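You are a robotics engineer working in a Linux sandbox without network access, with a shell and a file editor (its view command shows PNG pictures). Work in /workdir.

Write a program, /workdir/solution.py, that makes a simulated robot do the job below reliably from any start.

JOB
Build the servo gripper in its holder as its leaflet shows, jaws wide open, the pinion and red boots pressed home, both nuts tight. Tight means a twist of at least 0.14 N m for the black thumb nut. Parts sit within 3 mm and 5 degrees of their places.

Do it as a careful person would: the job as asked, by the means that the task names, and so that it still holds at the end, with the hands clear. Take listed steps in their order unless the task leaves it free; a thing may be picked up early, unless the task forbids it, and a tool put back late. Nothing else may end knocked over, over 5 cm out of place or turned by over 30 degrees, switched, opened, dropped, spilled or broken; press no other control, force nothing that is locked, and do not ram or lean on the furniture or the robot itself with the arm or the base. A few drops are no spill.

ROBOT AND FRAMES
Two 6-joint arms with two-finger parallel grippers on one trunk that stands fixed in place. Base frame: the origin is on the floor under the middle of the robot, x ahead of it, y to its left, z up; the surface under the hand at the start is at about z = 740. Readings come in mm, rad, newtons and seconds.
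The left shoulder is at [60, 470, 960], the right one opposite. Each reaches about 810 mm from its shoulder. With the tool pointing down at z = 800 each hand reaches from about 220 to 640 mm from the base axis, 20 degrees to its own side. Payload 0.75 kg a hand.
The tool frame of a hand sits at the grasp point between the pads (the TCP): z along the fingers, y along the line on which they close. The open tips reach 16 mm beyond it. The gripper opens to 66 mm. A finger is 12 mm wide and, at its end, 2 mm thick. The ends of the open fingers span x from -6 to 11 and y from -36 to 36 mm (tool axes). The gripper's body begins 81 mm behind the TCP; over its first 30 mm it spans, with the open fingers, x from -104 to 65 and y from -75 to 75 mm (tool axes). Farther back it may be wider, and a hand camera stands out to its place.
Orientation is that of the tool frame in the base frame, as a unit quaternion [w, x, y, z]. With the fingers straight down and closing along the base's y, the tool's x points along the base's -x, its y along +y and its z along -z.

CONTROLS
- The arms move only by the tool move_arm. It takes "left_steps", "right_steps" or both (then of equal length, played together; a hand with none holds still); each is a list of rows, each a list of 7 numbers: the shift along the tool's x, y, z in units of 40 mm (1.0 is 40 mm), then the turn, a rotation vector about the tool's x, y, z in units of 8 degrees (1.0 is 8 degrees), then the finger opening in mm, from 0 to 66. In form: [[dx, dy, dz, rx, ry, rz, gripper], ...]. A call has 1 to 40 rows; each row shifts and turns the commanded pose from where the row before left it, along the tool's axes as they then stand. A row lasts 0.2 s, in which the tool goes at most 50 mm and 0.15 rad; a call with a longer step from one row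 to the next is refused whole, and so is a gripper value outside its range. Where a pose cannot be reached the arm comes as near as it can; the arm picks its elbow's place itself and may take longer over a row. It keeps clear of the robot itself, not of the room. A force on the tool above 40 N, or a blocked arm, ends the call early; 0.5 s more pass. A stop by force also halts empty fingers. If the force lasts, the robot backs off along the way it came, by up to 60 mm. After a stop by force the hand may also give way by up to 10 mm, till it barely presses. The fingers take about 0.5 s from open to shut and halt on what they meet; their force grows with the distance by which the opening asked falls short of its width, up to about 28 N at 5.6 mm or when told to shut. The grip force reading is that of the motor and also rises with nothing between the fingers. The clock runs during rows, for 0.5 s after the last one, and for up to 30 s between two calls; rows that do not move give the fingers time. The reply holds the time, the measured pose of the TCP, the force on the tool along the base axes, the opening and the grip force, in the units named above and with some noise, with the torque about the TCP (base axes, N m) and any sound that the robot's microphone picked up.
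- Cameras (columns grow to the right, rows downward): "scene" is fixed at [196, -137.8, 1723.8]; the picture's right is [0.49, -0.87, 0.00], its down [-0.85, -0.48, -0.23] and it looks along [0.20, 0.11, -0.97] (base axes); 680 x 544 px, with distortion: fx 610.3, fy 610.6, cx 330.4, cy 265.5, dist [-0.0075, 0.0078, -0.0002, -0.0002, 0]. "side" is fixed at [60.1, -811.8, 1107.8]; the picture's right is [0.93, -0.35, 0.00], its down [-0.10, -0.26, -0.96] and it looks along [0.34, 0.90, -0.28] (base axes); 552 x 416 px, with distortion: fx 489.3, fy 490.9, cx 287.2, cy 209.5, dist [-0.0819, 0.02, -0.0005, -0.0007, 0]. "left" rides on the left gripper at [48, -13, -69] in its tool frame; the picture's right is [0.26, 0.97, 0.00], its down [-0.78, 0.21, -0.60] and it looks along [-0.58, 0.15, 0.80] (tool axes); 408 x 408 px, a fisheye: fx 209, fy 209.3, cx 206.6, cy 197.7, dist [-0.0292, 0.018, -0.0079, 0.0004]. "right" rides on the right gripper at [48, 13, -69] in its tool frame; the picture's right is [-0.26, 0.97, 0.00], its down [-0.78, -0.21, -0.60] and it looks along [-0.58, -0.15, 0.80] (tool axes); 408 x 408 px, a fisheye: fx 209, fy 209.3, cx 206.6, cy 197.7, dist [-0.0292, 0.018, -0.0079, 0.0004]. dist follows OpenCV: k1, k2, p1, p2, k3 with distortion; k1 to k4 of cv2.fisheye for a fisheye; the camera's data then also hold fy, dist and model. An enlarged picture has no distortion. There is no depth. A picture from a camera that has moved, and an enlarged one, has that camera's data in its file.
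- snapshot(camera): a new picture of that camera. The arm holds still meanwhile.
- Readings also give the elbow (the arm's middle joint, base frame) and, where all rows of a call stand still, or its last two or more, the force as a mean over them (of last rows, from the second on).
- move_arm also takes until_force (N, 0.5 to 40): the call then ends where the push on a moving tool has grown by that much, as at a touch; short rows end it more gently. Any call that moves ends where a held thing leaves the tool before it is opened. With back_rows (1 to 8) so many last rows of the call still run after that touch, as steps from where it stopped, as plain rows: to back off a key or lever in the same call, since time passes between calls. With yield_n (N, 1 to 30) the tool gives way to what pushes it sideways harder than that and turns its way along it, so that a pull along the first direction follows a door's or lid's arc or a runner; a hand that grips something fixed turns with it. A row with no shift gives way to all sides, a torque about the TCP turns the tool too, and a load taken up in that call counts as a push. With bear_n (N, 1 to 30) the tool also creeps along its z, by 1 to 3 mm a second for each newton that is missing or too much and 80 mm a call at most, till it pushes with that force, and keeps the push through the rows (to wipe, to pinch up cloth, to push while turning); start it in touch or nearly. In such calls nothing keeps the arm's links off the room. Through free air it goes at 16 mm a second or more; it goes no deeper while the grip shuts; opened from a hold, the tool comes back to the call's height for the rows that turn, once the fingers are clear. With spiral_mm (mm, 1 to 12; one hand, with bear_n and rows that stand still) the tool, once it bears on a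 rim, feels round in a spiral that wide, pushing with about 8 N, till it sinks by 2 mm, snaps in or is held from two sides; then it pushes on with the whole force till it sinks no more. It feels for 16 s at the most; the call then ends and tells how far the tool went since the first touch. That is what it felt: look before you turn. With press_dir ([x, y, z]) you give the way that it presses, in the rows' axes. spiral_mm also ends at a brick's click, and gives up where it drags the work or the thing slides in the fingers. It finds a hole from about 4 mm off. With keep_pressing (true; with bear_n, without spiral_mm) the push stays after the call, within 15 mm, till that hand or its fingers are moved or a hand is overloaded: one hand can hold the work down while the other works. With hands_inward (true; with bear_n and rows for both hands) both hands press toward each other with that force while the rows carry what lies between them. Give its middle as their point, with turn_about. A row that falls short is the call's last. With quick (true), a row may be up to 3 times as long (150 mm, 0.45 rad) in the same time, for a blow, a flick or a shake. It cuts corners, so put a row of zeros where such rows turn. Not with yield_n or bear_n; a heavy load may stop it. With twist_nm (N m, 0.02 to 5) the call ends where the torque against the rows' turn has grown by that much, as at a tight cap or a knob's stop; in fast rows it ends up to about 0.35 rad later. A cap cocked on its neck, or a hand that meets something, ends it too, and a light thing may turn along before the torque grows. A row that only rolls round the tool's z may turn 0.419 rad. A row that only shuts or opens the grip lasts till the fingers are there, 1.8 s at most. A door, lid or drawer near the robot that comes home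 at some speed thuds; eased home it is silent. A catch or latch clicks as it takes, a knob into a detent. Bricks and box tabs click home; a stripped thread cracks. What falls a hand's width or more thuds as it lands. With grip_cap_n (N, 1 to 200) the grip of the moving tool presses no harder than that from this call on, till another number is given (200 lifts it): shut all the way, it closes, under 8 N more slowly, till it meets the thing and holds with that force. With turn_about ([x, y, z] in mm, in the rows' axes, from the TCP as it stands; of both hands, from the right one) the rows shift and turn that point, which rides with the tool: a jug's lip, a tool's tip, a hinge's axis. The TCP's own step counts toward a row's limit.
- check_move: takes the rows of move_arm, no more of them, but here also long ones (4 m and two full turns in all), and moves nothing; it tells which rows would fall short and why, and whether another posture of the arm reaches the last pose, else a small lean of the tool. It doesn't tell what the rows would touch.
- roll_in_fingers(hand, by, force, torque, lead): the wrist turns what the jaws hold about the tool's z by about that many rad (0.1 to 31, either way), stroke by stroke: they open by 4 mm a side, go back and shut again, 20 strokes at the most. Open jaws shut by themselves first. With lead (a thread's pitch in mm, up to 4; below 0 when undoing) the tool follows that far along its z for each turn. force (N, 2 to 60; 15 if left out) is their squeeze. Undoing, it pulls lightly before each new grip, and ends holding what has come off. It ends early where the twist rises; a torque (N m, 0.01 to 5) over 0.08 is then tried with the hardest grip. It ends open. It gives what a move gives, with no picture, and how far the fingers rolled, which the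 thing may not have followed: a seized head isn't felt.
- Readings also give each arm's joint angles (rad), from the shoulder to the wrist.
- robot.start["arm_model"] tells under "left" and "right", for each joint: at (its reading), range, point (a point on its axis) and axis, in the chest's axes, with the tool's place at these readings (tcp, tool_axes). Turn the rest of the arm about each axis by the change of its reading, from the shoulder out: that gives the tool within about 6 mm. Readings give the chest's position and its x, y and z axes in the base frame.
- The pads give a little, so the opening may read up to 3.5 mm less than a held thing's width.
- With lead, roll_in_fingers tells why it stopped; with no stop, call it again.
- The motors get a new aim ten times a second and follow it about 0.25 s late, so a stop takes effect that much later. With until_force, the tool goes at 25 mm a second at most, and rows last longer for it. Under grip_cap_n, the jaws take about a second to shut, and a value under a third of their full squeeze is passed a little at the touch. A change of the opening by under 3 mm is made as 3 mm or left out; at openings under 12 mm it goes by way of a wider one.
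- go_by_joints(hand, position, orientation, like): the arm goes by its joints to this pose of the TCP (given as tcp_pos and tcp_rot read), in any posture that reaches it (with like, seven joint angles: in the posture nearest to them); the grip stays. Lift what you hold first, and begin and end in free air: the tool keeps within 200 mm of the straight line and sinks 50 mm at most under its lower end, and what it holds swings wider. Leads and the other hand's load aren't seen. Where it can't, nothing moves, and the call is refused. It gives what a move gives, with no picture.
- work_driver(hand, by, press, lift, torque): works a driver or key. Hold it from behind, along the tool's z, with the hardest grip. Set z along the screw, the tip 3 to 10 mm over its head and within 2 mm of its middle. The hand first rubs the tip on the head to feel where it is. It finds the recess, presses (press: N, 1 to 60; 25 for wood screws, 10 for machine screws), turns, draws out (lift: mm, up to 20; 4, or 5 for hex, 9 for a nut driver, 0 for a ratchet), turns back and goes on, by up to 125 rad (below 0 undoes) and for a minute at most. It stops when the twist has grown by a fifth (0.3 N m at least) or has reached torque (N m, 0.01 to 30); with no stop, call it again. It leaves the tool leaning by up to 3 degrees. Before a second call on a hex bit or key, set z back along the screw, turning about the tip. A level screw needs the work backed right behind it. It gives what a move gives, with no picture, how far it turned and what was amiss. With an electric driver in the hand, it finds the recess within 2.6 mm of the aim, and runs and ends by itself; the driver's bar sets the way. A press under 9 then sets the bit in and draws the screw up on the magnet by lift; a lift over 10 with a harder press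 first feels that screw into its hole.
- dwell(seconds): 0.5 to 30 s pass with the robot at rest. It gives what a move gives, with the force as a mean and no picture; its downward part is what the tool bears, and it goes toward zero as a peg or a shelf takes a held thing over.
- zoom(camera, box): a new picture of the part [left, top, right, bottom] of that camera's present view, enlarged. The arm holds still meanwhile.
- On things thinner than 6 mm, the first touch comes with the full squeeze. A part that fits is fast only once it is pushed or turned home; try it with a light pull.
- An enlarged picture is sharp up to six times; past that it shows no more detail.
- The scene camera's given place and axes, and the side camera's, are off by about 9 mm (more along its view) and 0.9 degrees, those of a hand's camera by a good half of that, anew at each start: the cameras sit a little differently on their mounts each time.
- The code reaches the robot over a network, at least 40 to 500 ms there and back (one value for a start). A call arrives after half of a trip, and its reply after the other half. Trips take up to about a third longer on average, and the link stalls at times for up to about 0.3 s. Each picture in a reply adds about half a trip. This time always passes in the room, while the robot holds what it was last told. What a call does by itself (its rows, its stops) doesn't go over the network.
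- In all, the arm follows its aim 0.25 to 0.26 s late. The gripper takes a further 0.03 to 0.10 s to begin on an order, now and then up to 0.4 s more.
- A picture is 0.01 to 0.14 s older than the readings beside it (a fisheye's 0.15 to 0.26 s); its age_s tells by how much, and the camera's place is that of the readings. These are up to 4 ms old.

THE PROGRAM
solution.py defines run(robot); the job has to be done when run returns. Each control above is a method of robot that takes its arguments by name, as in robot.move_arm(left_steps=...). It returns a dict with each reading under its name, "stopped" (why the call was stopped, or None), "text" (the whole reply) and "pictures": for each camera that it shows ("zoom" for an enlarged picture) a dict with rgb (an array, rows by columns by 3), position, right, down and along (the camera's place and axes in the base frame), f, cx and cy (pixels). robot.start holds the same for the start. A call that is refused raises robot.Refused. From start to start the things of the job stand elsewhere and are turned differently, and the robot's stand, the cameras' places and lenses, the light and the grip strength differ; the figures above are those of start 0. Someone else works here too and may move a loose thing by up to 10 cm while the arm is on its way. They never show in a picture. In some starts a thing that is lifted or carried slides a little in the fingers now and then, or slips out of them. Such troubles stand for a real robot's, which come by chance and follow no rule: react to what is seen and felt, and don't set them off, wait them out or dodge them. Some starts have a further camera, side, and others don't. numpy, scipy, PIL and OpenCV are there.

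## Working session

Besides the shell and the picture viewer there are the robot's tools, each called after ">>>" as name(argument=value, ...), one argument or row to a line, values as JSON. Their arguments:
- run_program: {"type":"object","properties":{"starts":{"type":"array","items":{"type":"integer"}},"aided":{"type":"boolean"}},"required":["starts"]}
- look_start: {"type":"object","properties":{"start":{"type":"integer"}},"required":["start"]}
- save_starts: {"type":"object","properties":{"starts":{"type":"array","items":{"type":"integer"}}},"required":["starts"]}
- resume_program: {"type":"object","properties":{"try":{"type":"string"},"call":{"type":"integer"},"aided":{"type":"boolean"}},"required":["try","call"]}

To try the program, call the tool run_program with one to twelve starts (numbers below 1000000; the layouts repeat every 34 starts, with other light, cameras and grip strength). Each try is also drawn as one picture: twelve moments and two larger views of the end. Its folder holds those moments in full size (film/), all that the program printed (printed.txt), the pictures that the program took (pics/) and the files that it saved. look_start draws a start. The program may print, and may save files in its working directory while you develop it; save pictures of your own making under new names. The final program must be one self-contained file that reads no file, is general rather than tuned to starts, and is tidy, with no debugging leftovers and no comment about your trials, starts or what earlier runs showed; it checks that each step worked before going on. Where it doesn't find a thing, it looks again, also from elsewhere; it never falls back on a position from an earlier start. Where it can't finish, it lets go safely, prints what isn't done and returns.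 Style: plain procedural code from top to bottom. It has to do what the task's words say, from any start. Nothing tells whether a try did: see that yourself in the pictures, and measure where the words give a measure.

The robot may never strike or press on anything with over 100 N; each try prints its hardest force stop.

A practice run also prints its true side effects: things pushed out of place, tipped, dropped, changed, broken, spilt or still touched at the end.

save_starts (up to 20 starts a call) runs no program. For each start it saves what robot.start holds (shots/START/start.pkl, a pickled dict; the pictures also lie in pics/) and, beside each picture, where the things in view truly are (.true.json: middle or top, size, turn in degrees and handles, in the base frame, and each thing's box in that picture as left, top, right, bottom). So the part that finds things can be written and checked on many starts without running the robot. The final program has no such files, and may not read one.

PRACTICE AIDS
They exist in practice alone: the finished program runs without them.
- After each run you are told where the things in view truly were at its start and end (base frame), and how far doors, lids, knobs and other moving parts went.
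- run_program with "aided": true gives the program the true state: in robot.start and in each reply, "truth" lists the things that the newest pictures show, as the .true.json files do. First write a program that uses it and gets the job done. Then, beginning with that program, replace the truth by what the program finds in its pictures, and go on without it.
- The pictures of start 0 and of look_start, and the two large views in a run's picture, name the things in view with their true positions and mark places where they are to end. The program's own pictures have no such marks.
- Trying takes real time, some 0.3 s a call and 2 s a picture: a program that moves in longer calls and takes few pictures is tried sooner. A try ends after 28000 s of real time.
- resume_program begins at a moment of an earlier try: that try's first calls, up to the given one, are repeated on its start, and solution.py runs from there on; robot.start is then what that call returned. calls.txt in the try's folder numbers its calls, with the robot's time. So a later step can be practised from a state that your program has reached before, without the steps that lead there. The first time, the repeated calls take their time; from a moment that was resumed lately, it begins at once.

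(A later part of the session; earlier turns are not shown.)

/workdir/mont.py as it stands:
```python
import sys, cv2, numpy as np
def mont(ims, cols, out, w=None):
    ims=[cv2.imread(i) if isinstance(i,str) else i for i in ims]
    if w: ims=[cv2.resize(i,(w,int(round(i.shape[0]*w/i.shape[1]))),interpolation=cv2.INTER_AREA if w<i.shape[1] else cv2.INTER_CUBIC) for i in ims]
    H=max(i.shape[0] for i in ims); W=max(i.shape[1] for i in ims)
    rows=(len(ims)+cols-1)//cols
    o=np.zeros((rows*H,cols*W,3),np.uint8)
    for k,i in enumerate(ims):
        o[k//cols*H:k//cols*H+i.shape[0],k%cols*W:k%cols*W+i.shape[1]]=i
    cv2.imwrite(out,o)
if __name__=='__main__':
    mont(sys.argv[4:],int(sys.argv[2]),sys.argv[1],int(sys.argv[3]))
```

```bash
cd /workdir; grep -n "" runs/031_start0/log.txt | awk -F: '1' | grep -E "\[(44[5-9]|45[0-9]|46[0-9]|47[0-9]|48[0-4])\]|^[0-9]+:(44[5-9]|45[0-9]|46[0-9]|47[0-9]|48[0-4]) " | cut -c1-220 | head -70; head -5 runs/031_start0/log.txt | cut -c1-200
```

```text
434:445 717 peck (0, 0) None [1.6 0.8 -3. 0.2 -1.1 4.8] [-11. -9. 7.]
435:447 717 in hand found 0.39 n 90 [0.5 0.1 -0.4 -1.6 -0.2 0.6]
436:448 717 refine right found 0.60 n 233 surprise 3.7 [0.5 0.8 -0.2 -0.2 0. -0.2]
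437:448 717 start thread [0. -100.] [([520.0, -54.0, 820.0], -6.0, 1, [812.0, 828.0]), ([594.0, -50.0, 748.0], -105.0, 0, [740.0, 756.0])]
438:449 723 started [-10. -10. 2.] [0.23 -0.12 0.1 ] [([520.0, -54.0, 820.0], -109.0, 1, [811.0, 828.0]), ([594.0, -50.0, 748.0], -105.0, 0, [740.0, 756.0])]
439:451 725 opened [-0.7 1.7 10.6] [12. 13. -6.]
440:455 729 refine right found 0.60 n 335 surprise 1.8 [-1. -1. -0. -0.2 0.2 -0. ]
441:456 729 built nut right found 0.44 n 102 [-0.3 1.5 6.6 1.7 -0.1 -0. ]
442:456 729 STEP nut [([518.0, -55.0, 820.0], -109.0, 0, [812.0, 828.0]), ([594.0, -50.0, 748.0], -105.0, 0, [740.0, 756.0])] [([485.0, -55.0, 778.0], -90.0, 0, [744.0, 813.0])]
443:456 729 CHECKPOINT done nut cpu 87
444:459 735 refine scene found 0.65 n 541 surprise 1.8 [-0.3 -0.5 0.1 0. -0. -0.1]
445:459 735 fixtures 652.0 [array([211., 56.])]
446:459 735 plan nut part 4.3 seat 0.1 direct 4.9 best 4.9 right build at [0. 0. 10.] z [0.5 0. -0.87] x [-0.87 0. -0.5 ] None
447:461 742 refine right found 0.45 n 103 surprise 1.0 [-0.5 -1.2 -0. -0.2 0.3 0. ]
448:461 742 part nut True [-0.2 -1. 0. 0. 0. -0. ]
449:463 746 sink 14 [3.1 2.4 9.3] [21. 15. -6.]
450:464 747 sink 5 [-0.4 0.6 -0. ] [7. 4. 2.]
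451:465 748 sink 0 [-0.8 -0.8 -4.3] [-18. -12. 8.]
452:466 749 settle [-1.3 -0.5 -4.1] [-16. -14. 11.]
453:467 751 PICK FAILED nut [([518.0, -55.0, 820.0], -109.0, 0, [812.0, 828.0]), ([594.0, -50.0, 748.0], -105.0, 0, [740.0, 756.0])]
454:471 758 refine scene found 0.66 n 527 surprise 0.3 [-0.1 -0. 0.1 -0. -0. 0.1]
455:471 758 candidates nut [('0.78', array([594., -50.])), ('0.00', array([628., -107.]))]
456:472 758 examine nut True [('1.65', array([599.7, -50.1, 755.2, -0. , -162.3, 5.6])), ('1.65', array([594.8, -51.1, 740.8, -0. , -0. , -0. ])), ('1.64', array([585.6, -53.7, 757. , -15.6, 114.7, 10.3]))]
457:473 765 TRAVEL SHORT None (array([1.89, 0.72, 13.67]), array([0.02, -0.02, -0. ]))
458:476 770 cross nut 2 [('3.37', array([594.3, -50.6, 740.2, -0.2, 1.3, -0.1])), ('3.34', array([594.3, -50.5, 740.3, -0.1, 1.3, -0.7])), ('3.11', array([598.9, -52. , 757.7, -6.4, -163.6, 2.3]))] [([518.0, -55.0, 820.0
459:476 770 fixtures 652.0 [array([211., 56.])]
460:476 770 plan nut part 3.9 seat 0.1 direct 6.9 best 6.9 right build at [0. 0. 10.] z [0.5 0. -0.87] x [-0.87 0. -0.5 ] None
461:478 776 refine right found 0.45 n 103 surprise 1.6 [0.3 -0.6 0.2 -0.3 0.2 0. ]
462:478 776 part nut True [0.6 -0.3 0. 0. 0. -0. ]
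463:480 780 sink 14 [3.1 0.5 4.3] [-8. -5. 5.]
464:481 781 sink 5 [1.2 0.6 1.7] [-18. -13. 8.]
465:482 782 sink 0 [-2.9 -0.5 -5.4] [-1. -2. 8.]
466:483 783 settle [-3.3 0.2 -4.9] [-1. -2. 10.]
467:484 785 PICK FAILED nut [([518.0, -55.0, 820.0], -107.0, 0, [812.0, 828.0]), ([594.0, -50.0, 748.0], -105.0, 0, [740.0, 756.0])]
3 6 candidates holder [('0.93', array([508., -50.])), ('0.41', array([728., -237.])), ('0.38', array([518., -15.])), ('0.33', array([716., -66.]))]
4 6 examine holder False [('1.67', array([503.6, -51.6, 740.4, 0.1, -0.3, -90.1])), ('1.49', array([503.7, -51.6, 739.8, -0.2, -0.1, 89.9])), ('0.83', array([512.4, -43.3, 740. , -0.1, -0.1, 179.9]))]
5 6 refine scene found 0.65 n 869 surprise 2.1 [0.3 -2.2 9.9 0.9 -0. -0. ]
6 16 TRAVEL SHORT None (array([-1.58, -2.23, 14.43]), array([-0.03, -0.01, -0. ]))
7 16 refine left found 0.68 n 185 surprise 1.5 [-1.6 -3.2 0.4 -0.3 0.1 0.3]
```

```bash
cd /workdir; cat src/g_motion.py; cat src/e_arm.py
```

```text
# ---------------------------------------------------------------------------
# Moving. A joint stands still until its command leads it by the friction band,
# so each command is sent that far ahead, in the direction that the joint goes.
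# ---------------------------------------------------------------------------

FRICTION_BAND = np.array([0.002, 0.0165, 0.006, 0.003, 0.004, 0.003])
RESTING_LEAD = FRICTION_BAND * [1, 0.7, 1, 1, 1, 1]
STIFFNESS = np.array([75, 245, 225, 60, 70, 10]) * 1000.0
LANDING_SCATTER = np.array([0.0008, 0.001, 0.004, 0.002, 0.0015, 0.002])
SAFE_REACH = 592.0
WIDE_OPEN = 66.0
ROW_UNITS = np.array([40, 40, 40, 8 * DEG, 8 * DEG, 8 * DEG])


class Slipped(Exception):
    """The part has left the fingers."""


def point_slopes(arm, joints, point):
    """The Jacobian for a point that rides with the tool."""
    slopes = jacobian(arm, joints)
    slopes[:3] += np.cross(slopes[3:].T, tool_pose(arm, joints)[:3, :3] @ point).T
    return slopes


def pressing_lead(arm, newtons, point=TIP):
    """How far each command has to lead its joint for the point to press straight down."""
    return -newtons * point_slopes(arm, arm["joints"], point)[2] / STIFFNESS


def send(work, arm, commands, grip, **options):
    """Play joint commands, one to a row. Gives why it stopped, or None.

    Rows are relative, so the arm's slack (how far its command leads it) is kept count of.
    Unless the hand is bound by what it touches, the slack lies within the friction band.
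    """
    before = arm["joints"]
    poses = [tool_pose(arm, joints) for joints in [before + arm["slack"], *commands]]
    rows = []
    for start, end, opening in zip(poses, poses[1:], np.broadcast_to(grip, len(commands))):
        step = to_six(inverse(start) @ end)
        count = int(max(np.linalg.norm(step[:3]) / 48, np.linalg.norm(step[3:]) / 0.14)) + 1
        stages = [between(start, end, share) for share in np.linspace(0, 1, count + 1)]
        rows += [[*map(float, to_six(inverse(a) @ b) / ROW_UNITS), float(np.clip(opening, 0, WIDE_OPEN))]
                 for a, b in zip(stages, stages[1:])]
    for first in range(0, len(rows), 40):
        reply = work["robot"].move_arm(**{arm["hand"] + "_steps": rows[first:first + 40]}, **options)
        for each in work["arms"].values():
            take_readings(each, reply)
        work["heard"] += reply.get("heard") or ""
        if reply["stopped"]:
            break
    arm["grip"], arm["slack"] = rows[-1][6], commands[-1] - arm["joints"]
    if reply["stopped"]:
        arm["slack"] = pressing_lead(arm, max(arm["force"][2], 0))
    if arm["force"][2] < 9 and not arm["bound"]:
        arm["slack"] = np.clip(arm["slack"], -FRICTION_BAND, FRICTION_BAND)
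    if arm["holds"] and arm["grip"] == 0 and (arm["opening"] < arm["width"] / 2 or "left the tool" in (reply["stopped"] or "")):
        raise Slipped
    return reply["stopped"]


def leads_for(arm, path):
    """For each step of a path in joint angles, the lead that overcomes the friction."""
    lead, leads = np.clip(arm["slack"], -RESTING_LEAD, RESTING_LEAD), []
    for row in range(1, len(path)):
        ahead = path[min(row + 1, len(path) - 1)] - path[row - 1]
        lead = np.where(np.abs(ahead) > 0.0003, np.sign(ahead) * FRICTION_BAND, lead)
        leads.append(lead)
    return np.array(leads)


def follow(work, arm, path, grip=None, **options):
    """Go through true joint angles, one to a row."""
    path = np.vstack([arm["joints"], np.array(path) - joint_errors(work, arm)])
    leads = leads_for(arm, path)
    stopped = send(work, arm, path[1:] + leads, arm["grip"] if grip is None else grip, **options)
    if not stopped and arm["force"][2] < 6.5 and not arm["bound"]:
        trust = np.clip(np.abs(arm["joints"] - path[0]) / 0.012, 0, 0.6) + 0.4 * (np.abs(path[-1] - path[0]).max() > 0.25)
        arm["slack"] += trust * (leads[-1] - arm["slack"])
    return stopped


def paced(arm, joints_at, pace, least=1):
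    """Joint angles along a way that runs from 0 to 1, at no more than pace mm a row, eased at both ends."""
    shares = np.linspace(0, 1, 25)
    joints = np.unwrap([joints_at(share) for share in shares], axis=0)
    poses = [tool_pose(arm, q) for q in joints]
    steps = np.array([to_six(inverse(a) @ b) for a, b in zip(poses, poses[1:])])
    effort = np.max([np.linalg.norm(steps[:, :3], axis=1) / pace,
                     np.linalg.norm(steps[:, 3:], axis=1) / min(0.115, pace / 150),
                     np.abs(np.diff(joints, axis=0)).max(axis=1) / 0.2], axis=0)
    effort = np.concatenate([[0], np.cumsum(effort + 1e-9)])
    speeds = np.ones(max(least, int(np.ceil(effort[-1] + (1 if effort[-1] > 3 else 0)))))
    speeds[[0, -1]] = 0.5 if effort[-1] > 3 else 1
    along = np.interp(np.cumsum(speeds) / speeds.sum() * effort[-1], effort, shares)
    return np.column_stack([np.interp(along, shares, column) for column in joints.T])


def within_reach(arm, pose, reach=SAFE_REACH):
    """The pose, drawn level toward the shoulder as far as the reach needs."""
    wrist = wrist_of(arm, pose)
    excess = np.hypot(*wrist[:2]) - np.sqrt(max(reach ** 2 - wrist[2] ** 2, 1))
    return shift(-max(excess, 0) * unit(wrist * [1, 1, 0])) @ pose


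def reachable_joints(arm, pose):
    return joints_for(arm, within_reach(arm, pose, UPPER_ARM + FOREARM - 3))


def straight(arm, start, end, pace):
    return paced(arm, lambda share: reachable_joints(arm, between(start, end, share)), pace)


def glide(work, arm, pose, pace=12.0, **options):
    """Straight to a true pose of the tool."""
    return follow(work, arm, straight(arm, true_tool(work, arm), pose, pace), **options)


def miss(work, arm, pose, point=None):
    """How far the point (by default between the fingertips) and the tool's turn are from the pose."""
    tool, point = true_tool(work, arm), TIP if point is None else point
    return apply(pose, point) - apply(tool, point), to_six(pose @ inverse(tool))[3:]


def sparing_step(arm, slopes, wanted):
    """The joint step for a small motion. Each joint that moves lands a little off, so those that can be spared stay put."""
    choices = []
    for moving in itertools.product((0, 1), repeat=6):
        free = slopes * moving
        step = np.linalg.solve(free.T @ free + 900 * np.eye(6), free.T @ wanted)
        scatter = LANDING_SCATTER * np.where(step * arm["slack"] > 0, 1.0, 1.5) * np.linalg.norm(free, axis=0)
        choices.append((np.sum((slopes @ step - wanted) ** 2) + np.sum(scatter ** 2), step))
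    return min(choices, key=lambda choice: choice[0])[1]


def nudge(work, arm, pose, point=TIP, pace=5.0):
    """A short move."""
    joints, scale = true_joints(work, arm), 1 / np.array([0.4, 0.4, 1.0, 0.7 * DEG, 0.7 * DEG, 0.4 * DEG])
    offset, angle = miss(work, arm, pose, point)
    step = sparing_step(arm, point_slopes(arm, joints, point) * scale[:, None], np.concatenate([offset, angle]) * scale)
    if np.abs(step).max() > 0.06:
        return glide(work, arm, pose, pace)
    count = int(np.linalg.norm(offset) / pace) + 1
    return follow(work, arm, [joints + step * (row + 1) / count for row in range(count)])


def take_aim(work, arm, pose, point, mm, radius):
    """Hover where a stroke of the shoulder alone leads to the pose, true to so many mm within the radius of the point."""
    scale = np.array([1 / mm, 1 / mm, 0, 0.25 / mm / DEG, 0.25 / mm / DEG, radius / mm])
    for attempt in range(12):
        joints = true_joints(work, arm)
        slopes, wanted = point_slopes(arm, joints, point), np.concatenate(miss(work, arm, pose, point))
        swing = slopes[:, 1] / slopes[2, 1]
        left_over = (wanted - swing * wanted[2]) * scale
        note(" aim", (wanted - swing * wanted[2])[:2].round(2), (wanted[3:] / DEG).round(1), "h %.1f" % -wanted[2])  #D
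        if np.linalg.norm(left_over) < 1.2 + 0.12 * attempt and 1 < -wanted[2] < 8:
            return
        step = sparing_step(arm, (slopes - np.outer(swing, slopes[2])) * scale[:, None], left_over)
        height = slopes[2] @ step - wanted[2]
        if not 2 < height < 7:
            step[1] = (4 - height) / slopes[2, 1]
        follow(work, arm, [joints + step])


def swing_by(work, arm, height, point):
    """Up or down by the shoulder alone, which keeps the tool on one arc."""
    joints, count = true_joints(work, arm), int(abs(height) / 3) + 1
    step = np.eye(6)[1] * height / point_slopes(arm, joints, point)[2, 1]
    return follow(work, arm, [joints + step * (row + 1) / count for row in range(count)])


def rub(work, arm, pose, point, radius, newtons=3.0):
    """Bear down lightly and circle in on the pose. The shoulder only presses; the other joints steer."""
    joints, steers = true_joints(work, arm), np.array([1, 0, 1, 1, 1, 1])
    scale = np.array([1, 1, 3, 30, 30, 10 + radius])
    slopes = point_slopes(arm, joints, point) * steers * scale[:, None]
    offset, angle = miss(work, arm, pose, point)
    path = [arm["joints"]]
    for row in range(24):
        circling = 2.2 * (1 - row / 23) * np.array([np.cos(1.1 * row), np.sin(1.1 * row)])
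        wanted = np.array([*(offset[:2] + circling), 0, 0, 0, angle[2]]) * scale
        path.append(arm["joints"] + np.linalg.solve(slopes.T @ slopes + 300 * np.eye(6), slopes.T @ wanted))
    leads = np.where(steers, leads_for(arm, np.array(path)), FRICTION_BAND) + pressing_lead(arm, newtons, point)
    return send(work, arm, path[1:] + leads, arm["grip"])


def sink(work, arm, pose, heights, point=TIP):
    """Down to heights over a pose, stage by stage, till something is in the way."""
    for height in heights:
        stopped = nudge(work, arm, lifted(pose, height), point)
        note("sink", height, miss(work, arm, lifted(pose, height), point)[0].round(1), arm["force"].round())  #D
        if stopped or arm["force"][2] > 9:
            break


def settle(work, arm, pose, heights):
    """Like sink, and on till the fingertips are at the pose. Tells whether they got there."""
    sink(work, arm, pose, heights)
    for _ in range(3):
        offset = miss(work, arm, pose)[0]
        if arm["force"][2] > 9 or np.abs(offset).max() < 1.6:
            break
        nudge(work, arm, pose)
        note("settle", miss(work, arm, pose)[0].round(1), arm["force"].round())  #D
    return arm["force"][2] <= 9 and np.abs(miss(work, arm, pose)[0]).max() < 3


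def set_grip(work, arm, opening, rows=1, **options):
    send(work, arm, [arm["joints"] + arm["slack"]] * rows, opening, **options)
    return arm["opening"]


def press_down(work, arm, newtons, point):
    """Press straight down where the hand is."""
    arm["bound"] = True
    lead = pressing_lead(arm, newtons, point)
    start, end = arm["joints"] + arm["slack"], arm["joints"] + lead + np.sign(lead) * FRICTION_BAND * [0, 1, 0, 0, 0, 0]
    return send(work, arm, [(start + end) / 2, end, end], arm["grip"])


def ease_off(work, arm):
    """Take back whatever push the hand has, without moving it."""
    send(work, arm, [arm["joints"] + arm["slack"] * share for share in (0.5, 0)], arm["grip"])


def lowest_point(arm, pose):
    points = [HAND_POINTS, finger_points(arm["opening"])[::7]]
    if arm["holds"]:
        points.append(apply(arm["in hand"], SHAPES[arm["holds"]["kind"]]["corners"]))
    return (np.vstack(points) @ pose[2, :3]).min() + pose[2, 3]


def travel_height(work):
    tops = [apply(pose, shape["corners"])[:, 2].max() for shape, pose in built_bodies(work)]
    return table_height(work) + max(tops) + 18


def at_travel_height(work, arm, pose):
    return within_reach(arm, lifted(pose, max(0.0, travel_height(work) - lowest_point(arm, pose))))


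def rise(work, arm):
    """Straight up till hand and load clear everything on the table."""
    for _ in range(3):
        start = true_tool(work, arm)
        if lowest_point(arm, start) > travel_height(work) - 7:
            break
        glide(work, arm, at_travel_height(work, arm, start), 18.0)


def travel(work, arm, pose, grip=None):
    """Up, over by the joints, and down to the pose."""
    rise(work, arm)
    first, last = at_travel_height(work, arm, true_tool(work, arm)), at_travel_height(work, arm, pose)
    begin, end = reachable_joints(arm, first), reachable_joints(arm, last)
    loosen(work, arm, end)
    begin[5] += 2 * np.pi * np.round((true_joints(work, arm)[5] - begin[5]) / (2 * np.pi))

    def over(share):
        joints = begin + share * (end - begin)
        raised_joints = reachable_joints(arm, at_travel_height(work, arm, tool_pose(arm, joints)))
        return joints + wrap(raised_joints - joints)

    legs = [paced(arm, over, 38.0)]
    if np.linalg.norm(last[:3, 3] - pose[:3, 3]) > 1:
        legs.append(straight(arm, last, pose, 18.0))
    stopped = follow(work, arm, np.vstack([*legs, legs[-1][-1]]), grip)
    if stopped or np.linalg.norm(miss(work, arm, pose)[0]) > 12:  #D
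        note("TRAVEL SHORT", stopped, miss(work, arm, pose))  #D
    return stopped


def tool_along(heading, lean, flipped=False):
    """The tool pointing down, leaning toward the heading; flipped, its camera is on the upper side."""
    return turn_z(heading) @ turn_y(np.pi - lean) @ turn_z(np.pi * flipped)


def park(work, arm):
    """Out of the way of the other arm and of the scene camera."""
    place = arm["shoulder"] + [235, 0, 70]
    pose = shift(place) @ tool_along(0, 0)
    if np.linalg.norm(true_tool(work, arm)[:3, 3] - place) > 40:
        travel(work, arm, pose, None if arm["holds"] else WIDE_OPEN)


def make_room(work, arm=None):
    """Park every arm but the given one."""
    for other in work["arms"].values():
        if other is not arm:
            park(work, other)


# ---------------------------------------------------------------------------
# The arm's kinematics. Six joint angles, from the shoulder to the wrist.
# ---------------------------------------------------------------------------

HANDS = ("left", "right")
UPPER_ARM, FOREARM, HAND_LENGTH, ELBOW_BEND = 305.9, 300.0, 199.7, 0.196


def about_z(angle):
    c, s = np.cos(angle), np.sin(angle)
    return np.array([[c, -s, 0], [s, c, 0], [0, 0, 1]])


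def about_y(angle):
    c, s = np.cos(angle), np.sin(angle)
    return np.array([[c, 0, s], [0, 1, 0], [-s, 0, c]])


def arm_frames(arm, joints):
    """The tool's pose, and the axis of each joint with a point on it."""
    way, shoulder = arm["way"], arm["shoulder"]
    base = about_z(way * joints[0])
    elbow = shoulder + (base @ about_y(joints[1] + ELBOW_BEND))[:, 2] * UPPER_ARM
    fore = base @ about_y(joints[1] + joints[2])
    wrist = elbow + fore[:, 2] * FOREARM
    rolled = fore @ about_z(way * joints[3])
    pose = np.eye(4)
    pose[:3, :3] = rolled @ about_y(joints[4]) @ about_z(way * joints[5])
    pose[:3, 3] = wrist + pose[:3, 2] * HAND_LENGTH
    axes = np.array([way * UP, base[:, 1], base[:, 1], way * fore[:, 2], rolled[:, 1], way * pose[:3, 2]])
    return pose, axes, np.array([shoulder, shoulder, elbow, wrist, wrist, wrist])


def tool_pose(arm, joints):
    return arm_frames(arm, joints)[0]


def jacobian(arm, joints):
    """Shift (mm) and turn (rad) of the tool, along the base axes, for each joint."""
    pose, axes, points = arm_frames(arm, joints)
    return np.vstack([np.cross(axes, pose[:3, 3] - points).T, axes.T])


def wrist_of(arm, pose):
    """Where the wrist is for a pose of the tool, or for an array of them, from the shoulder."""
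    return pose[..., :3, 3] - pose[..., :3, 2] * HAND_LENGTH - arm["shoulder"]


def joints_for(arm, pose):
    """The elbow-up posture for a pose, or for an array of them; out of reach, the arm is stretched."""
    x, y, z = np.moveaxis(wrist_of(arm, pose), -1, 0)
    reach = np.clip(np.sqrt(x * x + y * y + z * z), 60, UPPER_ARM + FOREARM - 0.5)
    heading, slope = np.arctan2(y, x), np.arctan2(np.hypot(x, y), z)
    upper = slope - np.arccos((UPPER_ARM ** 2 + reach ** 2 - FOREARM ** 2) / (2 * UPPER_ARM * reach))
    fore = slope + np.arccos((FOREARM ** 2 + reach ** 2 - UPPER_ARM ** 2) / (2 * FOREARM * reach))
    first, second, third = (np.moveaxis(pose[..., row, :3], -1, 0) for row in range(3))
    ahead = np.cos(heading) * first + np.sin(heading) * second
    across = np.cos(heading) * second - np.sin(heading) * first
    over, along = np.cos(fore) * ahead - np.sin(fore) * third, np.sin(fore) * ahead + np.cos(fore) * third
    way = arm["way"]
    return np.stack([way * heading, upper - ELBOW_BEND, fore - upper + ELBOW_BEND,
                     way * np.arctan2(across[2], over[2]), np.arccos(np.clip(along[2], -1, 1)),
                     way * np.arctan2(along[1], -along[0])], axis=-1)
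```

```bash
cd /workdir; sed -n 460,470p runs/031_start0/calls.txt | cut -c1-300; ls runs/031_start0 | head -30; ls runs/031_start0/dbg | grep -E "^4(6[0-9]|7[0-9])|_4(6[0-9]|7[0-9])" ; grep -E "later|plan nut" runs/031_start0/log.txt | cut -c1-200; cat pic.py
```

```text
460 742.5 s move_arm
461 742.9 s zoom
462 744.7 s move_arm
463 746.0 s move_arm
464 747.0 s move_arm
465 748.3 s move_arm
466 749.4 s move_arm
467 751.2 s move_arm
468 753.2 s move_arm
469 757.7 s move_arm
470 758.0 s zoom
calls.txt
dbg
film
film.png
log.txt
pics
printed.txt
rec.pkl
solution.py
state_103.pkl
state_149.pkl
state_265.pkl
state_326.pkl
state_370.pkl
state_412.pkl
state_456.pkl
state_585.pkl
state_654.pkl
state_754.pkl
cross_476.pkl
map_476.png
61 118 later plate (35, 141) 0.0
61 118 later nut (109, 5) 3.9
61 118 later boot (18, -119) 0.0
61 118 later boot (93, -135) 0.0
269 439 later nut (108, 6) 4.4
269 439 later boot (18, -118) 0.0
269 439 later boot (93, -134) 0.0
280 472 later nut (108, 6) 4.4
280 472 later boot (18, -118) 0.0
280 472 later boot (93, -134) 0.0
329 543 later nut (108, 6) 4.3
329 543 later boot (18, -118) 0.0
329 543 later boot (92, -134) 0.0
415 670 plan nut part 0.0 seat 0.3 direct 0.3 best 0.3 right build at [0. 0. 10.] z [0.34 0. -0.94] x [-0.94 0. -0.34] None
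415 670 plan nut part 4.3 seat 0.3 direct 4.9 best 4.9 right build at [0. 0. 10.] z [0.5 0. -0.87] x [-0.87 0. -0.5 ] None
459 735 plan nut part 4.3 seat 0.1 direct 4.9 best 4.9 right build at [0. 0. 10.] z [0.5 0. -0.87] x [-0.87 0. -0.5 ] None
476 770 plan nut part 3.9 seat 0.1 direct 6.9 best 6.9 right build at [0. 0. 10.] z [0.5 0. -0.87] x [-0.87 0. -0.5 ] None
493 804 plan nut part 3.8 seat 0.1 direct 9.3 best 9.3 right build at [0. 0. 10.] z [0.5 0. -0.87] x [-0.87 0. -0.5 ] None
511 838 plan nut part 3.9 seat 0.1 direct 12.0 best 9.5 right move at [-1. 0. 9.] z [-0.5 0. -0.87] x [0.87 0. -0.5 ] (1, array([335. , 0. , 740.4, 0. , 0. , 0. ]))
527 870 plan nut part 3.9 seat 0.1 direct 12.0 best 10.7 right move at [-1. 0. 9.] z [-0.5 0. -0.87] x [0.87 0. -0.5 ] (1, array([335. , 0. , 740.4, 0. , 0. , 0. ]))
543 902 plan nut part 4.0 seat 0.1 direct 12.0 best 12.0 right build at [0. 0. 10.] z [0.5 0. -0.87] x [-0.87 0. -0.5 ] None
560 936 plan nut part 4.1 seat 0.1 direct 14.6 best 12.1 right move at [-1. 0. 9.] z [-0.5 0. -0.87] x [0.87 0. -0.5 ] (1, array([335. , 0. , 740.3, 0. , 0. , 0. ]))
576 968 plan nut part 9.3 seat 0.1 direct 9.7 best 9.7 right build at [0. 0. 10.] z [0.42 0. -0.91] x [0.91 0. 0.42] None
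import glob,os,sys
from mont import mont
r=sys.argv[1]
fs=sorted(glob.glob(f'runs/{r}/pics/*_zoom.png'),key=lambda f:int(os.path.basename(f).split('_')[0]))
calls=[int(l.split()[0]) for l in open(f'runs/{r}/calls.txt') if 'zoom' in l]
C=[int(c) for c in sys.argv[2:]]
mont([fs[calls.index(c)] for c in C],min(3,len(C)),'v/a.png',420)
```

```bash
cd /workdir; cat devlib.py | head -120; cat stress.py; cat t25.py; sed -n 1,200p src/c_models.py
```

```text
# development helpers, exec'd into the program's namespace
import pickle,os,json,sys,traceback,time as _time
DEV={'log':None,'t':0,'n':0,'calls':[],'truth':[],'sk':0,'sketch':True}
UNKNOWNS['side']=slice(55,55)
_known=known
def known(work,name,estimate=None): return np.zeros(6) if name=='side' else _known(work,name,estimate)
np.set_printoptions(suppress=True,linewidth=200,precision=2)
NAMES={'gripper housing':'holder','guide plate':'plate','gripper cover':'cover','gripper servo':'servo','rack jaw':'rack','pinion':'pinion','black thumb nut':'nut','finger boot':'boot'}
def note(*a):
    import re
    s=re.sub(r'\[ ','[',re.sub(' +',' ',' '.join(str(x) for x in a)))
    print('%d %.0f %s'%(DEV['n'],DEV['t'],s),file=DEV['log'] or sys.stdout,flush=True)
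def six(T):
    x=to_six(T); x[3:]/=DEG; return x.round(1)
def describe(g):
    T=g['pose']; return 'at %s z %s x %s'%(apply(T,TIP).round(),T[:3,2].round(2),T[:3,0].round(2))
def true_pose(n,ce,yaw):
    T=shift(ce[0],ce[1],740)@turn_z(yaw*DEG)
    if n=='rack': T=T@shift(25.5,-6.4,0)
    if n=='boot': T=T@shift(0,0,9.4)@turn_y(-np.pi/2)@shift(0,0,-12)
    return T
def draw(view,bodies,screens=(),scale=1,col=(255,255,0),im=None):
    if im is None: im=cv2.resize((255*(view['rgb'][...,::-1]/255)**.7).astype(np.uint8),None,fx=scale,fy=scale,interpolation=cv2.INTER_CUBIC)
    e=seen_edges(view,bodies,screens,most=1000) if bodies else []
    if len(e):
        px,n=edge_pixels(view,e)
        for u in px: cv2.circle(im,tuple(int(x) for x in np.round(((u+.5)*scale-.5)*16)),9,col,-1,cv2.LINE_AA,4)
    return im
def sketch(view,tag,bodies=(),screens=()):
    if not DEV['sketch']: return
    os.makedirs('dbg',exist_ok=True); im=draw(view,bodies,screens,1.25); DEV['sk']+=1
    cv2.putText(im,'%d %s'%(DEV['n'],tag),(3,14),0,.5,(255,255,255),1); cv2.imwrite('dbg/%04d_%03d_%s.jpg'%(DEV['n'],DEV['sk']%1000,tag.replace(' ','_')),im)
def truth(kind):
    return [(t['centre'],t['yaw'],t['tilt'],t['foot_top_z']) for t in DEV['truth'] if NAMES.get(t['name'])==kind]
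def peek(work,tag,point=None,size=45):
    """pictures for my own eyes"""
    p=apply(holder_pose(work),[0,0,65]) if point is None else point
    for cam in('side',):
        if cam in work['lenses']: sketch(take_view(work,cam,p+size*np.vstack([np.eye(3),-np.eye(3)]),0),'peek '+tag)
class Recorder:
    def __init__(s,robot): s.r=robot; s.start=robot.start; s.Refused=robot.Refused; DEV['truth']=robot.start.get('truth',[]); DEV['log']=open('log.txt','w'); DEV['calls'].append(('start',{},s.slim(robot.start)))
    def slim(s,r): return dict(r,pictures={k:{a:b for a,b in p.items() if a!='rgb'} for k,p in (r.get('pictures') or {}).items()})
    def __getattr__(s,name):
        def call(**kw):
            r=getattr(s.r,name)(**kw); DEV['n']+=1; DEV['t']=r.get('time',DEV['t']); DEV['truth']=r.get('truth',DEV['truth'])
            DEV['calls'].append((name,kw,s.slim(r))); DEV['last']=r
            extra=[l for l in r['text'].split('\n') if not l.startswith(('stops so far','left_','right_','chest','time','left joints','right joints'))] if 'time' in r else []
            if extra: note('TEXT',' / '.join(extra)[:260])
            return r
        return call
def checkpoint(work,tag):
    note('CHECKPOINT',tag,'cpu %.0f'%_time.process_time()); work['time']=DEV['t']; pickle.dump({k:v for k,v in work.items() if k!='robot'},open('state_%d.pkl'%DEV['n'],'wb'))
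def dev_run(robot,body):
    rec=Recorder(robot)
    try: body(rec)
    except Exception: note(traceback.format_exc()); raise
    finally: note('END cpu %.0f'%_time.process_time()); pickle.dump(DEV['calls'],open('rec.pkl','wb'))
def survey_truth(work,T):
    t=[t for t in T if t['name']=='gripper housing'][0]
    work['estimate'][:4]=[*t['centre'][:2],740,t['yaw']*DEG]; work['doubt'][:4,:4]=np.diag([16,16,4,.0005])
    seen=set()
    for t in T:
        k=NAMES.get(t['name']); key=(k,tuple(t['centre']))
        if k and k!='holder' and key not in seen: seen.add(key); work['parts'].append(dict(kind=k,state='loose',failed=[],pose=true_pose(k,t['centre'],t['yaw'])))
    hx,hy=work['estimate'][:2]
    a=np.array([[hx+168,y,740] for y in(hy-260,hy+260)]+[[hx+256,y,z] for y in(hy-260,hy+260) for z in(740,1010)])
    work['fixtures']=[(make_shape([{'corners':a,'edges':segment(a[0],a[1])}]),np.eye(4))]

def check_survey(work,T):
    for p in work['parts']:
        if p['state']!='loose': continue
        if p['pose'] is None: note('SURVEY',p['kind'],'MISSING'); continue
        c=[true_pose(p['kind'],t['centre'],t['yaw']) for t in T if NAMES.get(t['name'])==p['kind']]
        if not c: continue
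        m=centre_of(p['kind']); t=min(c,key=lambda t:np.linalg.norm(apply(t,m)-apply(p['pose'],m)))
        note('SURVEY',p['kind'],(apply(p['pose'],m)-apply(t,m)).round(1),round(wrap(yaw_of(p['pose']@inverse(t)),2*np.pi/(1 if p['kind']=='boot' else SYMMETRY[p['kind']]))/DEG,1))

def resumed(robot,folder,n):
    work=pickle.load(open('/workdir/runs/%s/state_%d.pkl'%(folder,n),'rb')); work['robot']=robot; DEV['n']=n; work.setdefault('heard','')
    for a in work['arms'].values(): take_readings(a,robot.start)
    return work
def begin(robot):
    """fresh start, or the checkpoint whose readings match"""
    import glob
    DEV['sketch']=True
    if robot.start['time']>0.5:
        for f in sorted(glob.glob('/workdir/runs/*/state_*.pkl'),reverse=True):
            w=pickle.load(open(f,'rb'))
            if all(np.abs(np.delete(robot.start[h+'_joint angles'],2)-w['arms'][h]['joints']).max()<.05 for h in HANDS) and f.split('/')[-2].split('_')[1]==os.getcwd().split('_')[-1] and abs(w.get('time',robot.start['time'])-robot.start['time'])<3:
                note('RESUMED',f); return resumed(robot,f.split('/')[-2],int(f.split('_')[-1][:-4]))
        raise Exception('no checkpoint')
    work=start_work(robot)
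    work['parts']=[dict(kind=k,state='loose',failed=[],pose=None) for k,_ in STEPS]
    T=list(robot.start['truth'])
    note('HOLDER',find_holder(work),known(work,'holder'),truth('holder'))
    T+=DEV['truth']
    for a in work['arms'].values(): calibrate(work,a)
    survey(work); check_survey(work,T+DEV['truth'])
    checkpoint(work,'surveyed')
    return work
import sys; sys.path.insert(0,'/workdir')
from base import *
import base
def run(robot):
    DEV['sketch']=True
    n=int(re.findall(r'\d+',os.getcwd())[-1]); rng=np.random.default_rng(n+SEED); note('START',n,os.getcwd())
    if n%34 not in REAL:
        base.tighten=lambda *a: True
        plain=base.travel
        def travel(work,arm,pose,grip=None):
            part=arm['holds']
            if part and 'drop' not in part:
                part['drop']=rng.random()<CHANCE[part['kind']]
                if part['drop']:
                    share=rng.uniform(0,.85); rise(work,arm); a=true_tool(work,arm); b=at_travel_height(work,arm,pose)
                    qa,qb=reachable_joints(arm,a),reachable_joints(arm,b)
                    plain(work,arm,at_travel_height(work,arm,tool_pose(arm,qa+share*(qb-qa))))
                    note('DROP',part['kind'],'share %.2f'%share,six(true_tool(work,arm)))
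                    set_grip(work,arm,min(arm['width']+5,66),3,grip_cap_n=200); set_grip(work,arm,0,4)
            return plain(work,arm,pose,grip)
        base.travel=travel
        step=base.do_step
        def do_step(work,kind,seat):
            if not step(work,kind,seat):
                note('GAVE UP',kind,truth(kind))
                return kind in('pinion','nut','boot')
            return True
        base.do_step=do_step
        base.TRIES_PER_STEP=8
    dev_run(robot,base.run)
SEED=0; REAL=(19,)
CHANCE=dict(servo=.6,plate=.25,pinion=.7,rack=.5,cover=.3,nut=.6,boot=.5)
import pickle,sys
C=pickle.load(open(f'runs/{sys.argv[1]}/rec.pkl','rb'))
name=sys.argv[2]
last=None
for i,(n,kw,r) in enumerate(C):
    if int(sys.argv[3])<=i<=int(sys.argv[4]):
        T=[(t['centre'],t['yaw'],t['tilt'],t['foot_top_z']) for t in r.get('truth',[]) if name in t['name']]
        if T and T!=last: print(i,n,T); last=T
# ---------------------------------------------------------------------------
# The kit and the gripper. A part's frame has z up as it is built in, from its underside.
# ---------------------------------------------------------------------------

SIDES = (-1, 1)
STUD_Y = 33.0
TOOTH = 2 * np.pi / 24


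def mirrored(side, near, far):
    return sorted([side * near, side * far])


def housing_shape():
    """The origin is on the table under the servo's shaft."""
    pieces = [block(-42, -10.6, -42, 42, 4, 32.7), block(30.6, 42, -42, 42, 4, 32.7)]
    for side in SIDES:
        pieces += [block(-42, 42, *mirrored(side, 10.6, 42), 4, 32.7),
                   block(-42, 42, *mirrored(side, 27, 42), 32.7, 45),
                   cylinder(0, side * STUD_Y, 3, 45, 72.5, rims=())]
    marks = [circle(0, side * STUD_Y, 2.7, 72.7) for side in SIDES] + [outline(rectangle(-10.6, 30.6, -10.6, 10.6), 32.7)]
    return make_shape(pieces, marks, hidden=[block(-12, 32, -12, 12, 4, 7)])


def holder_shape():
    """The tray that the housing stands in, with a millimetre of play."""
    pieces = []
    for side in SIDES:
        pieces += [block(-48, 48, *mirrored(side, 43.3, 48), 0, 18),
                   block(*mirrored(side, 43.3, 48), -48, 48, 0, 18),
                   block(*mirrored(side, 48, 57.5), -47.7, 47.7, 0, 3)]
    return make_shape(pieces, [circle(side * 53.5, y, 3.7, 3.3) for side in SIDES for y in (-35.8, 35.8)])


def servo_shape():
    pieces = [block(-19.75, 19.75, -9.85, 9.85, 0.3, 34.9), block(-26.7, 26.7, -8.9, 8.9, 25.1, 27.4),
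              cylinder(-9.9, 0, 3, 35.9, 41.8, rims=())]
    holes = [circle(a * 24.1, b * 4.95, 1.8, 27.4) for a in SIDES for b in SIDES]
    return make_shape(pieces, holes + [circle(-9.9, 0, 3, 41.8)] * 3)


def plate_shape():
    pieces, marks = [rounded_slab(50, 42, 5, 0, 4)], [circle(0, 0, 7.4, 4)]
    for side in SIDES:
        pieces += [block(-50, 50, *mirrored(side, 20.4, 24.6), 4, 12),
                   block(*mirrored(side, 46.5, 50), -20.4, 20.4, 4, 10),
                   cylinder(0, side * STUD_Y, 8, 4, 12)]
        pieces += [block(*mirrored(end, 15, 46.5), *mirrored(side, 8.8, 11.2), 4, 5.5) for end in SIDES]
        marks.append(circle(0, side * STUD_Y, 3.3, 12))
    return make_shape(pieces, marks)


def pinion_shape():
    marks = [circle(0, 0, 5.2, 25.1)]
    for tooth in range(24):
        flanks = [[11.0, -1.0, 12.15], [13.15, -0.35, 12.15], [13.15, 0.35, 12.15], [11.0, 1.0, 12.15]]
        a, b, c, d = apply(turn_z(tooth * TOOTH), flanks)
        marks += [segment(a, b), segment(c, d)]
    pieces = [cylinder(0, 0, 6.12, 12.15, 24.2), cylinder(0, 0, 12.85, 4.3, 12.05, rims=())]
    return make_shape(pieces, marks, hidden=[cylinder(0, 0, 6, 0, 4.3)])


def rack_shape():
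    """The origin is under the post's middle; the bar runs along -x with its teeth toward -y."""
    pieces = [block(-6, 6, -8, 8, 0, 48.8), block(-56, 6, 12, 20, 0, 7.6), block(-6, 6, 8, 12, 2.5, 7.6)]
    return make_shape(pieces, [outline(rectangle(-4.8, 4.8, -6.8, 6.8), 50)])


def cover_shape():
    holes = [circle(0, 0, 6.5, 8)] + [circle(0, side * STUD_Y, 3.3, 8) for side in SIDES]
    return make_shape([rounded_slab(18, 42, 8, 0, 8)], holes)


def nut_shape():
    return make_shape([cylinder(0, 0, 10.7, 7, 14.9, rims=(1,)), cylinder(0, 0, 6.75, 0, 7, rims=(0,))], [circle(0, 0, 9.6, 16)])


def boot_shape():
    mouth, seam = outline(rectangle(-7.6, 7.6, -9.5, 9.5), 0), outline(rectangle(-9.25, 9.25, -11.25, 11.25), 20.8)
    return make_shape([block(-9.25, 9.25, -11.25, 11.25, 0, 23.7)], [mouth, seam])


def finger_shape(side):
    """One finger of the shut gripper, in the tool frame."""
    mirror = np.array([1, side, 1])
    tip = np.array([[-0.9, 0, 16], [9.3, 0, 16], [9.3, 0.1, 16], [-0.9, 0.1, 16]])
    middle = np.array([[-14.4, 3.7, -22], [16.3, 3.7, -22], [16.3, 19.4, -22], [-14.4, 19.4, -22]])
    root = [(16.3, -22), (25, -31), (28, -38), (27, -44), (21, -50), (21, -81), (-22, -81), (-22, -45), (-14.4, -22)]
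    root = np.array([[min(x, most), y, z] for x, z in root for y, most in ((4.5, 19), (15, 28), (24, 28))])
    return make_shape([loft(tip * mirror, middle * mirror)], hidden=[{"corners": root * mirror}])


SHAPES = {"holder": holder_shape(), "housing": housing_shape(), "servo": servo_shape(), "plate": plate_shape(),
          "pinion": pinion_shape(), "rack": rack_shape(), "cover": cover_shape(), "nut": nut_shape(),
          "boot": boot_shape()}
FINGERS = {side: finger_shape(side) for side in SIDES}


def surface_points(corners, spacing):
    """Points on the lines between all corners of a convex solid, no closer together than needed."""
    shares = np.linspace(0, 1, int(np.ptp(corners, axis=0).max() / spacing) + 2)[:, None, None, None]
    points = (corners[:, None] * shares + corners * (1 - shares)).reshape(-1, 3)
    points = np.vstack([corners, points[depth_outside(join_solids([hull_planes(corners)]), points) > -0.3]])
    return points[np.sort(np.unique(np.round(points / spacing), axis=0, return_index=True)[1])]


def hand_points():
    """The gripper's bar, its two camera housings and the wrist."""
    solids = [block(-25, 25, -76, 76, -110, -80), block(38, 65, -25, 25, -86, -57),
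              block(-104, -62, -23, 23, -125, -87), block(-45, 32, -32, 32, -235, -110)]
    return np.vstack([surface_points(solid["corners"], 22) for solid in solids])


TIP = np.array([4.2, 0.0, 15.0])
HAND_POINTS = hand_points()
HAND_CORNERS = HAND_POINTS[ConvexHull(HAND_POINTS).vertices]
FINGER_POINTS = np.vstack([surface_points(piece, spacing) for piece, spacing in zip(FINGERS[1]["pieces"], (3.5, 9))])


def finger_points(opening):
    return np.vstack([(FINGER_POINTS + [0, opening / 2, 0]) * [1, side, 1] for side in SIDES])


def finger_bodies(tool, opening):
    return [(FINGERS[side], tool @ shift(0, side * opening / 2, 0)) for side in SIDES]
```

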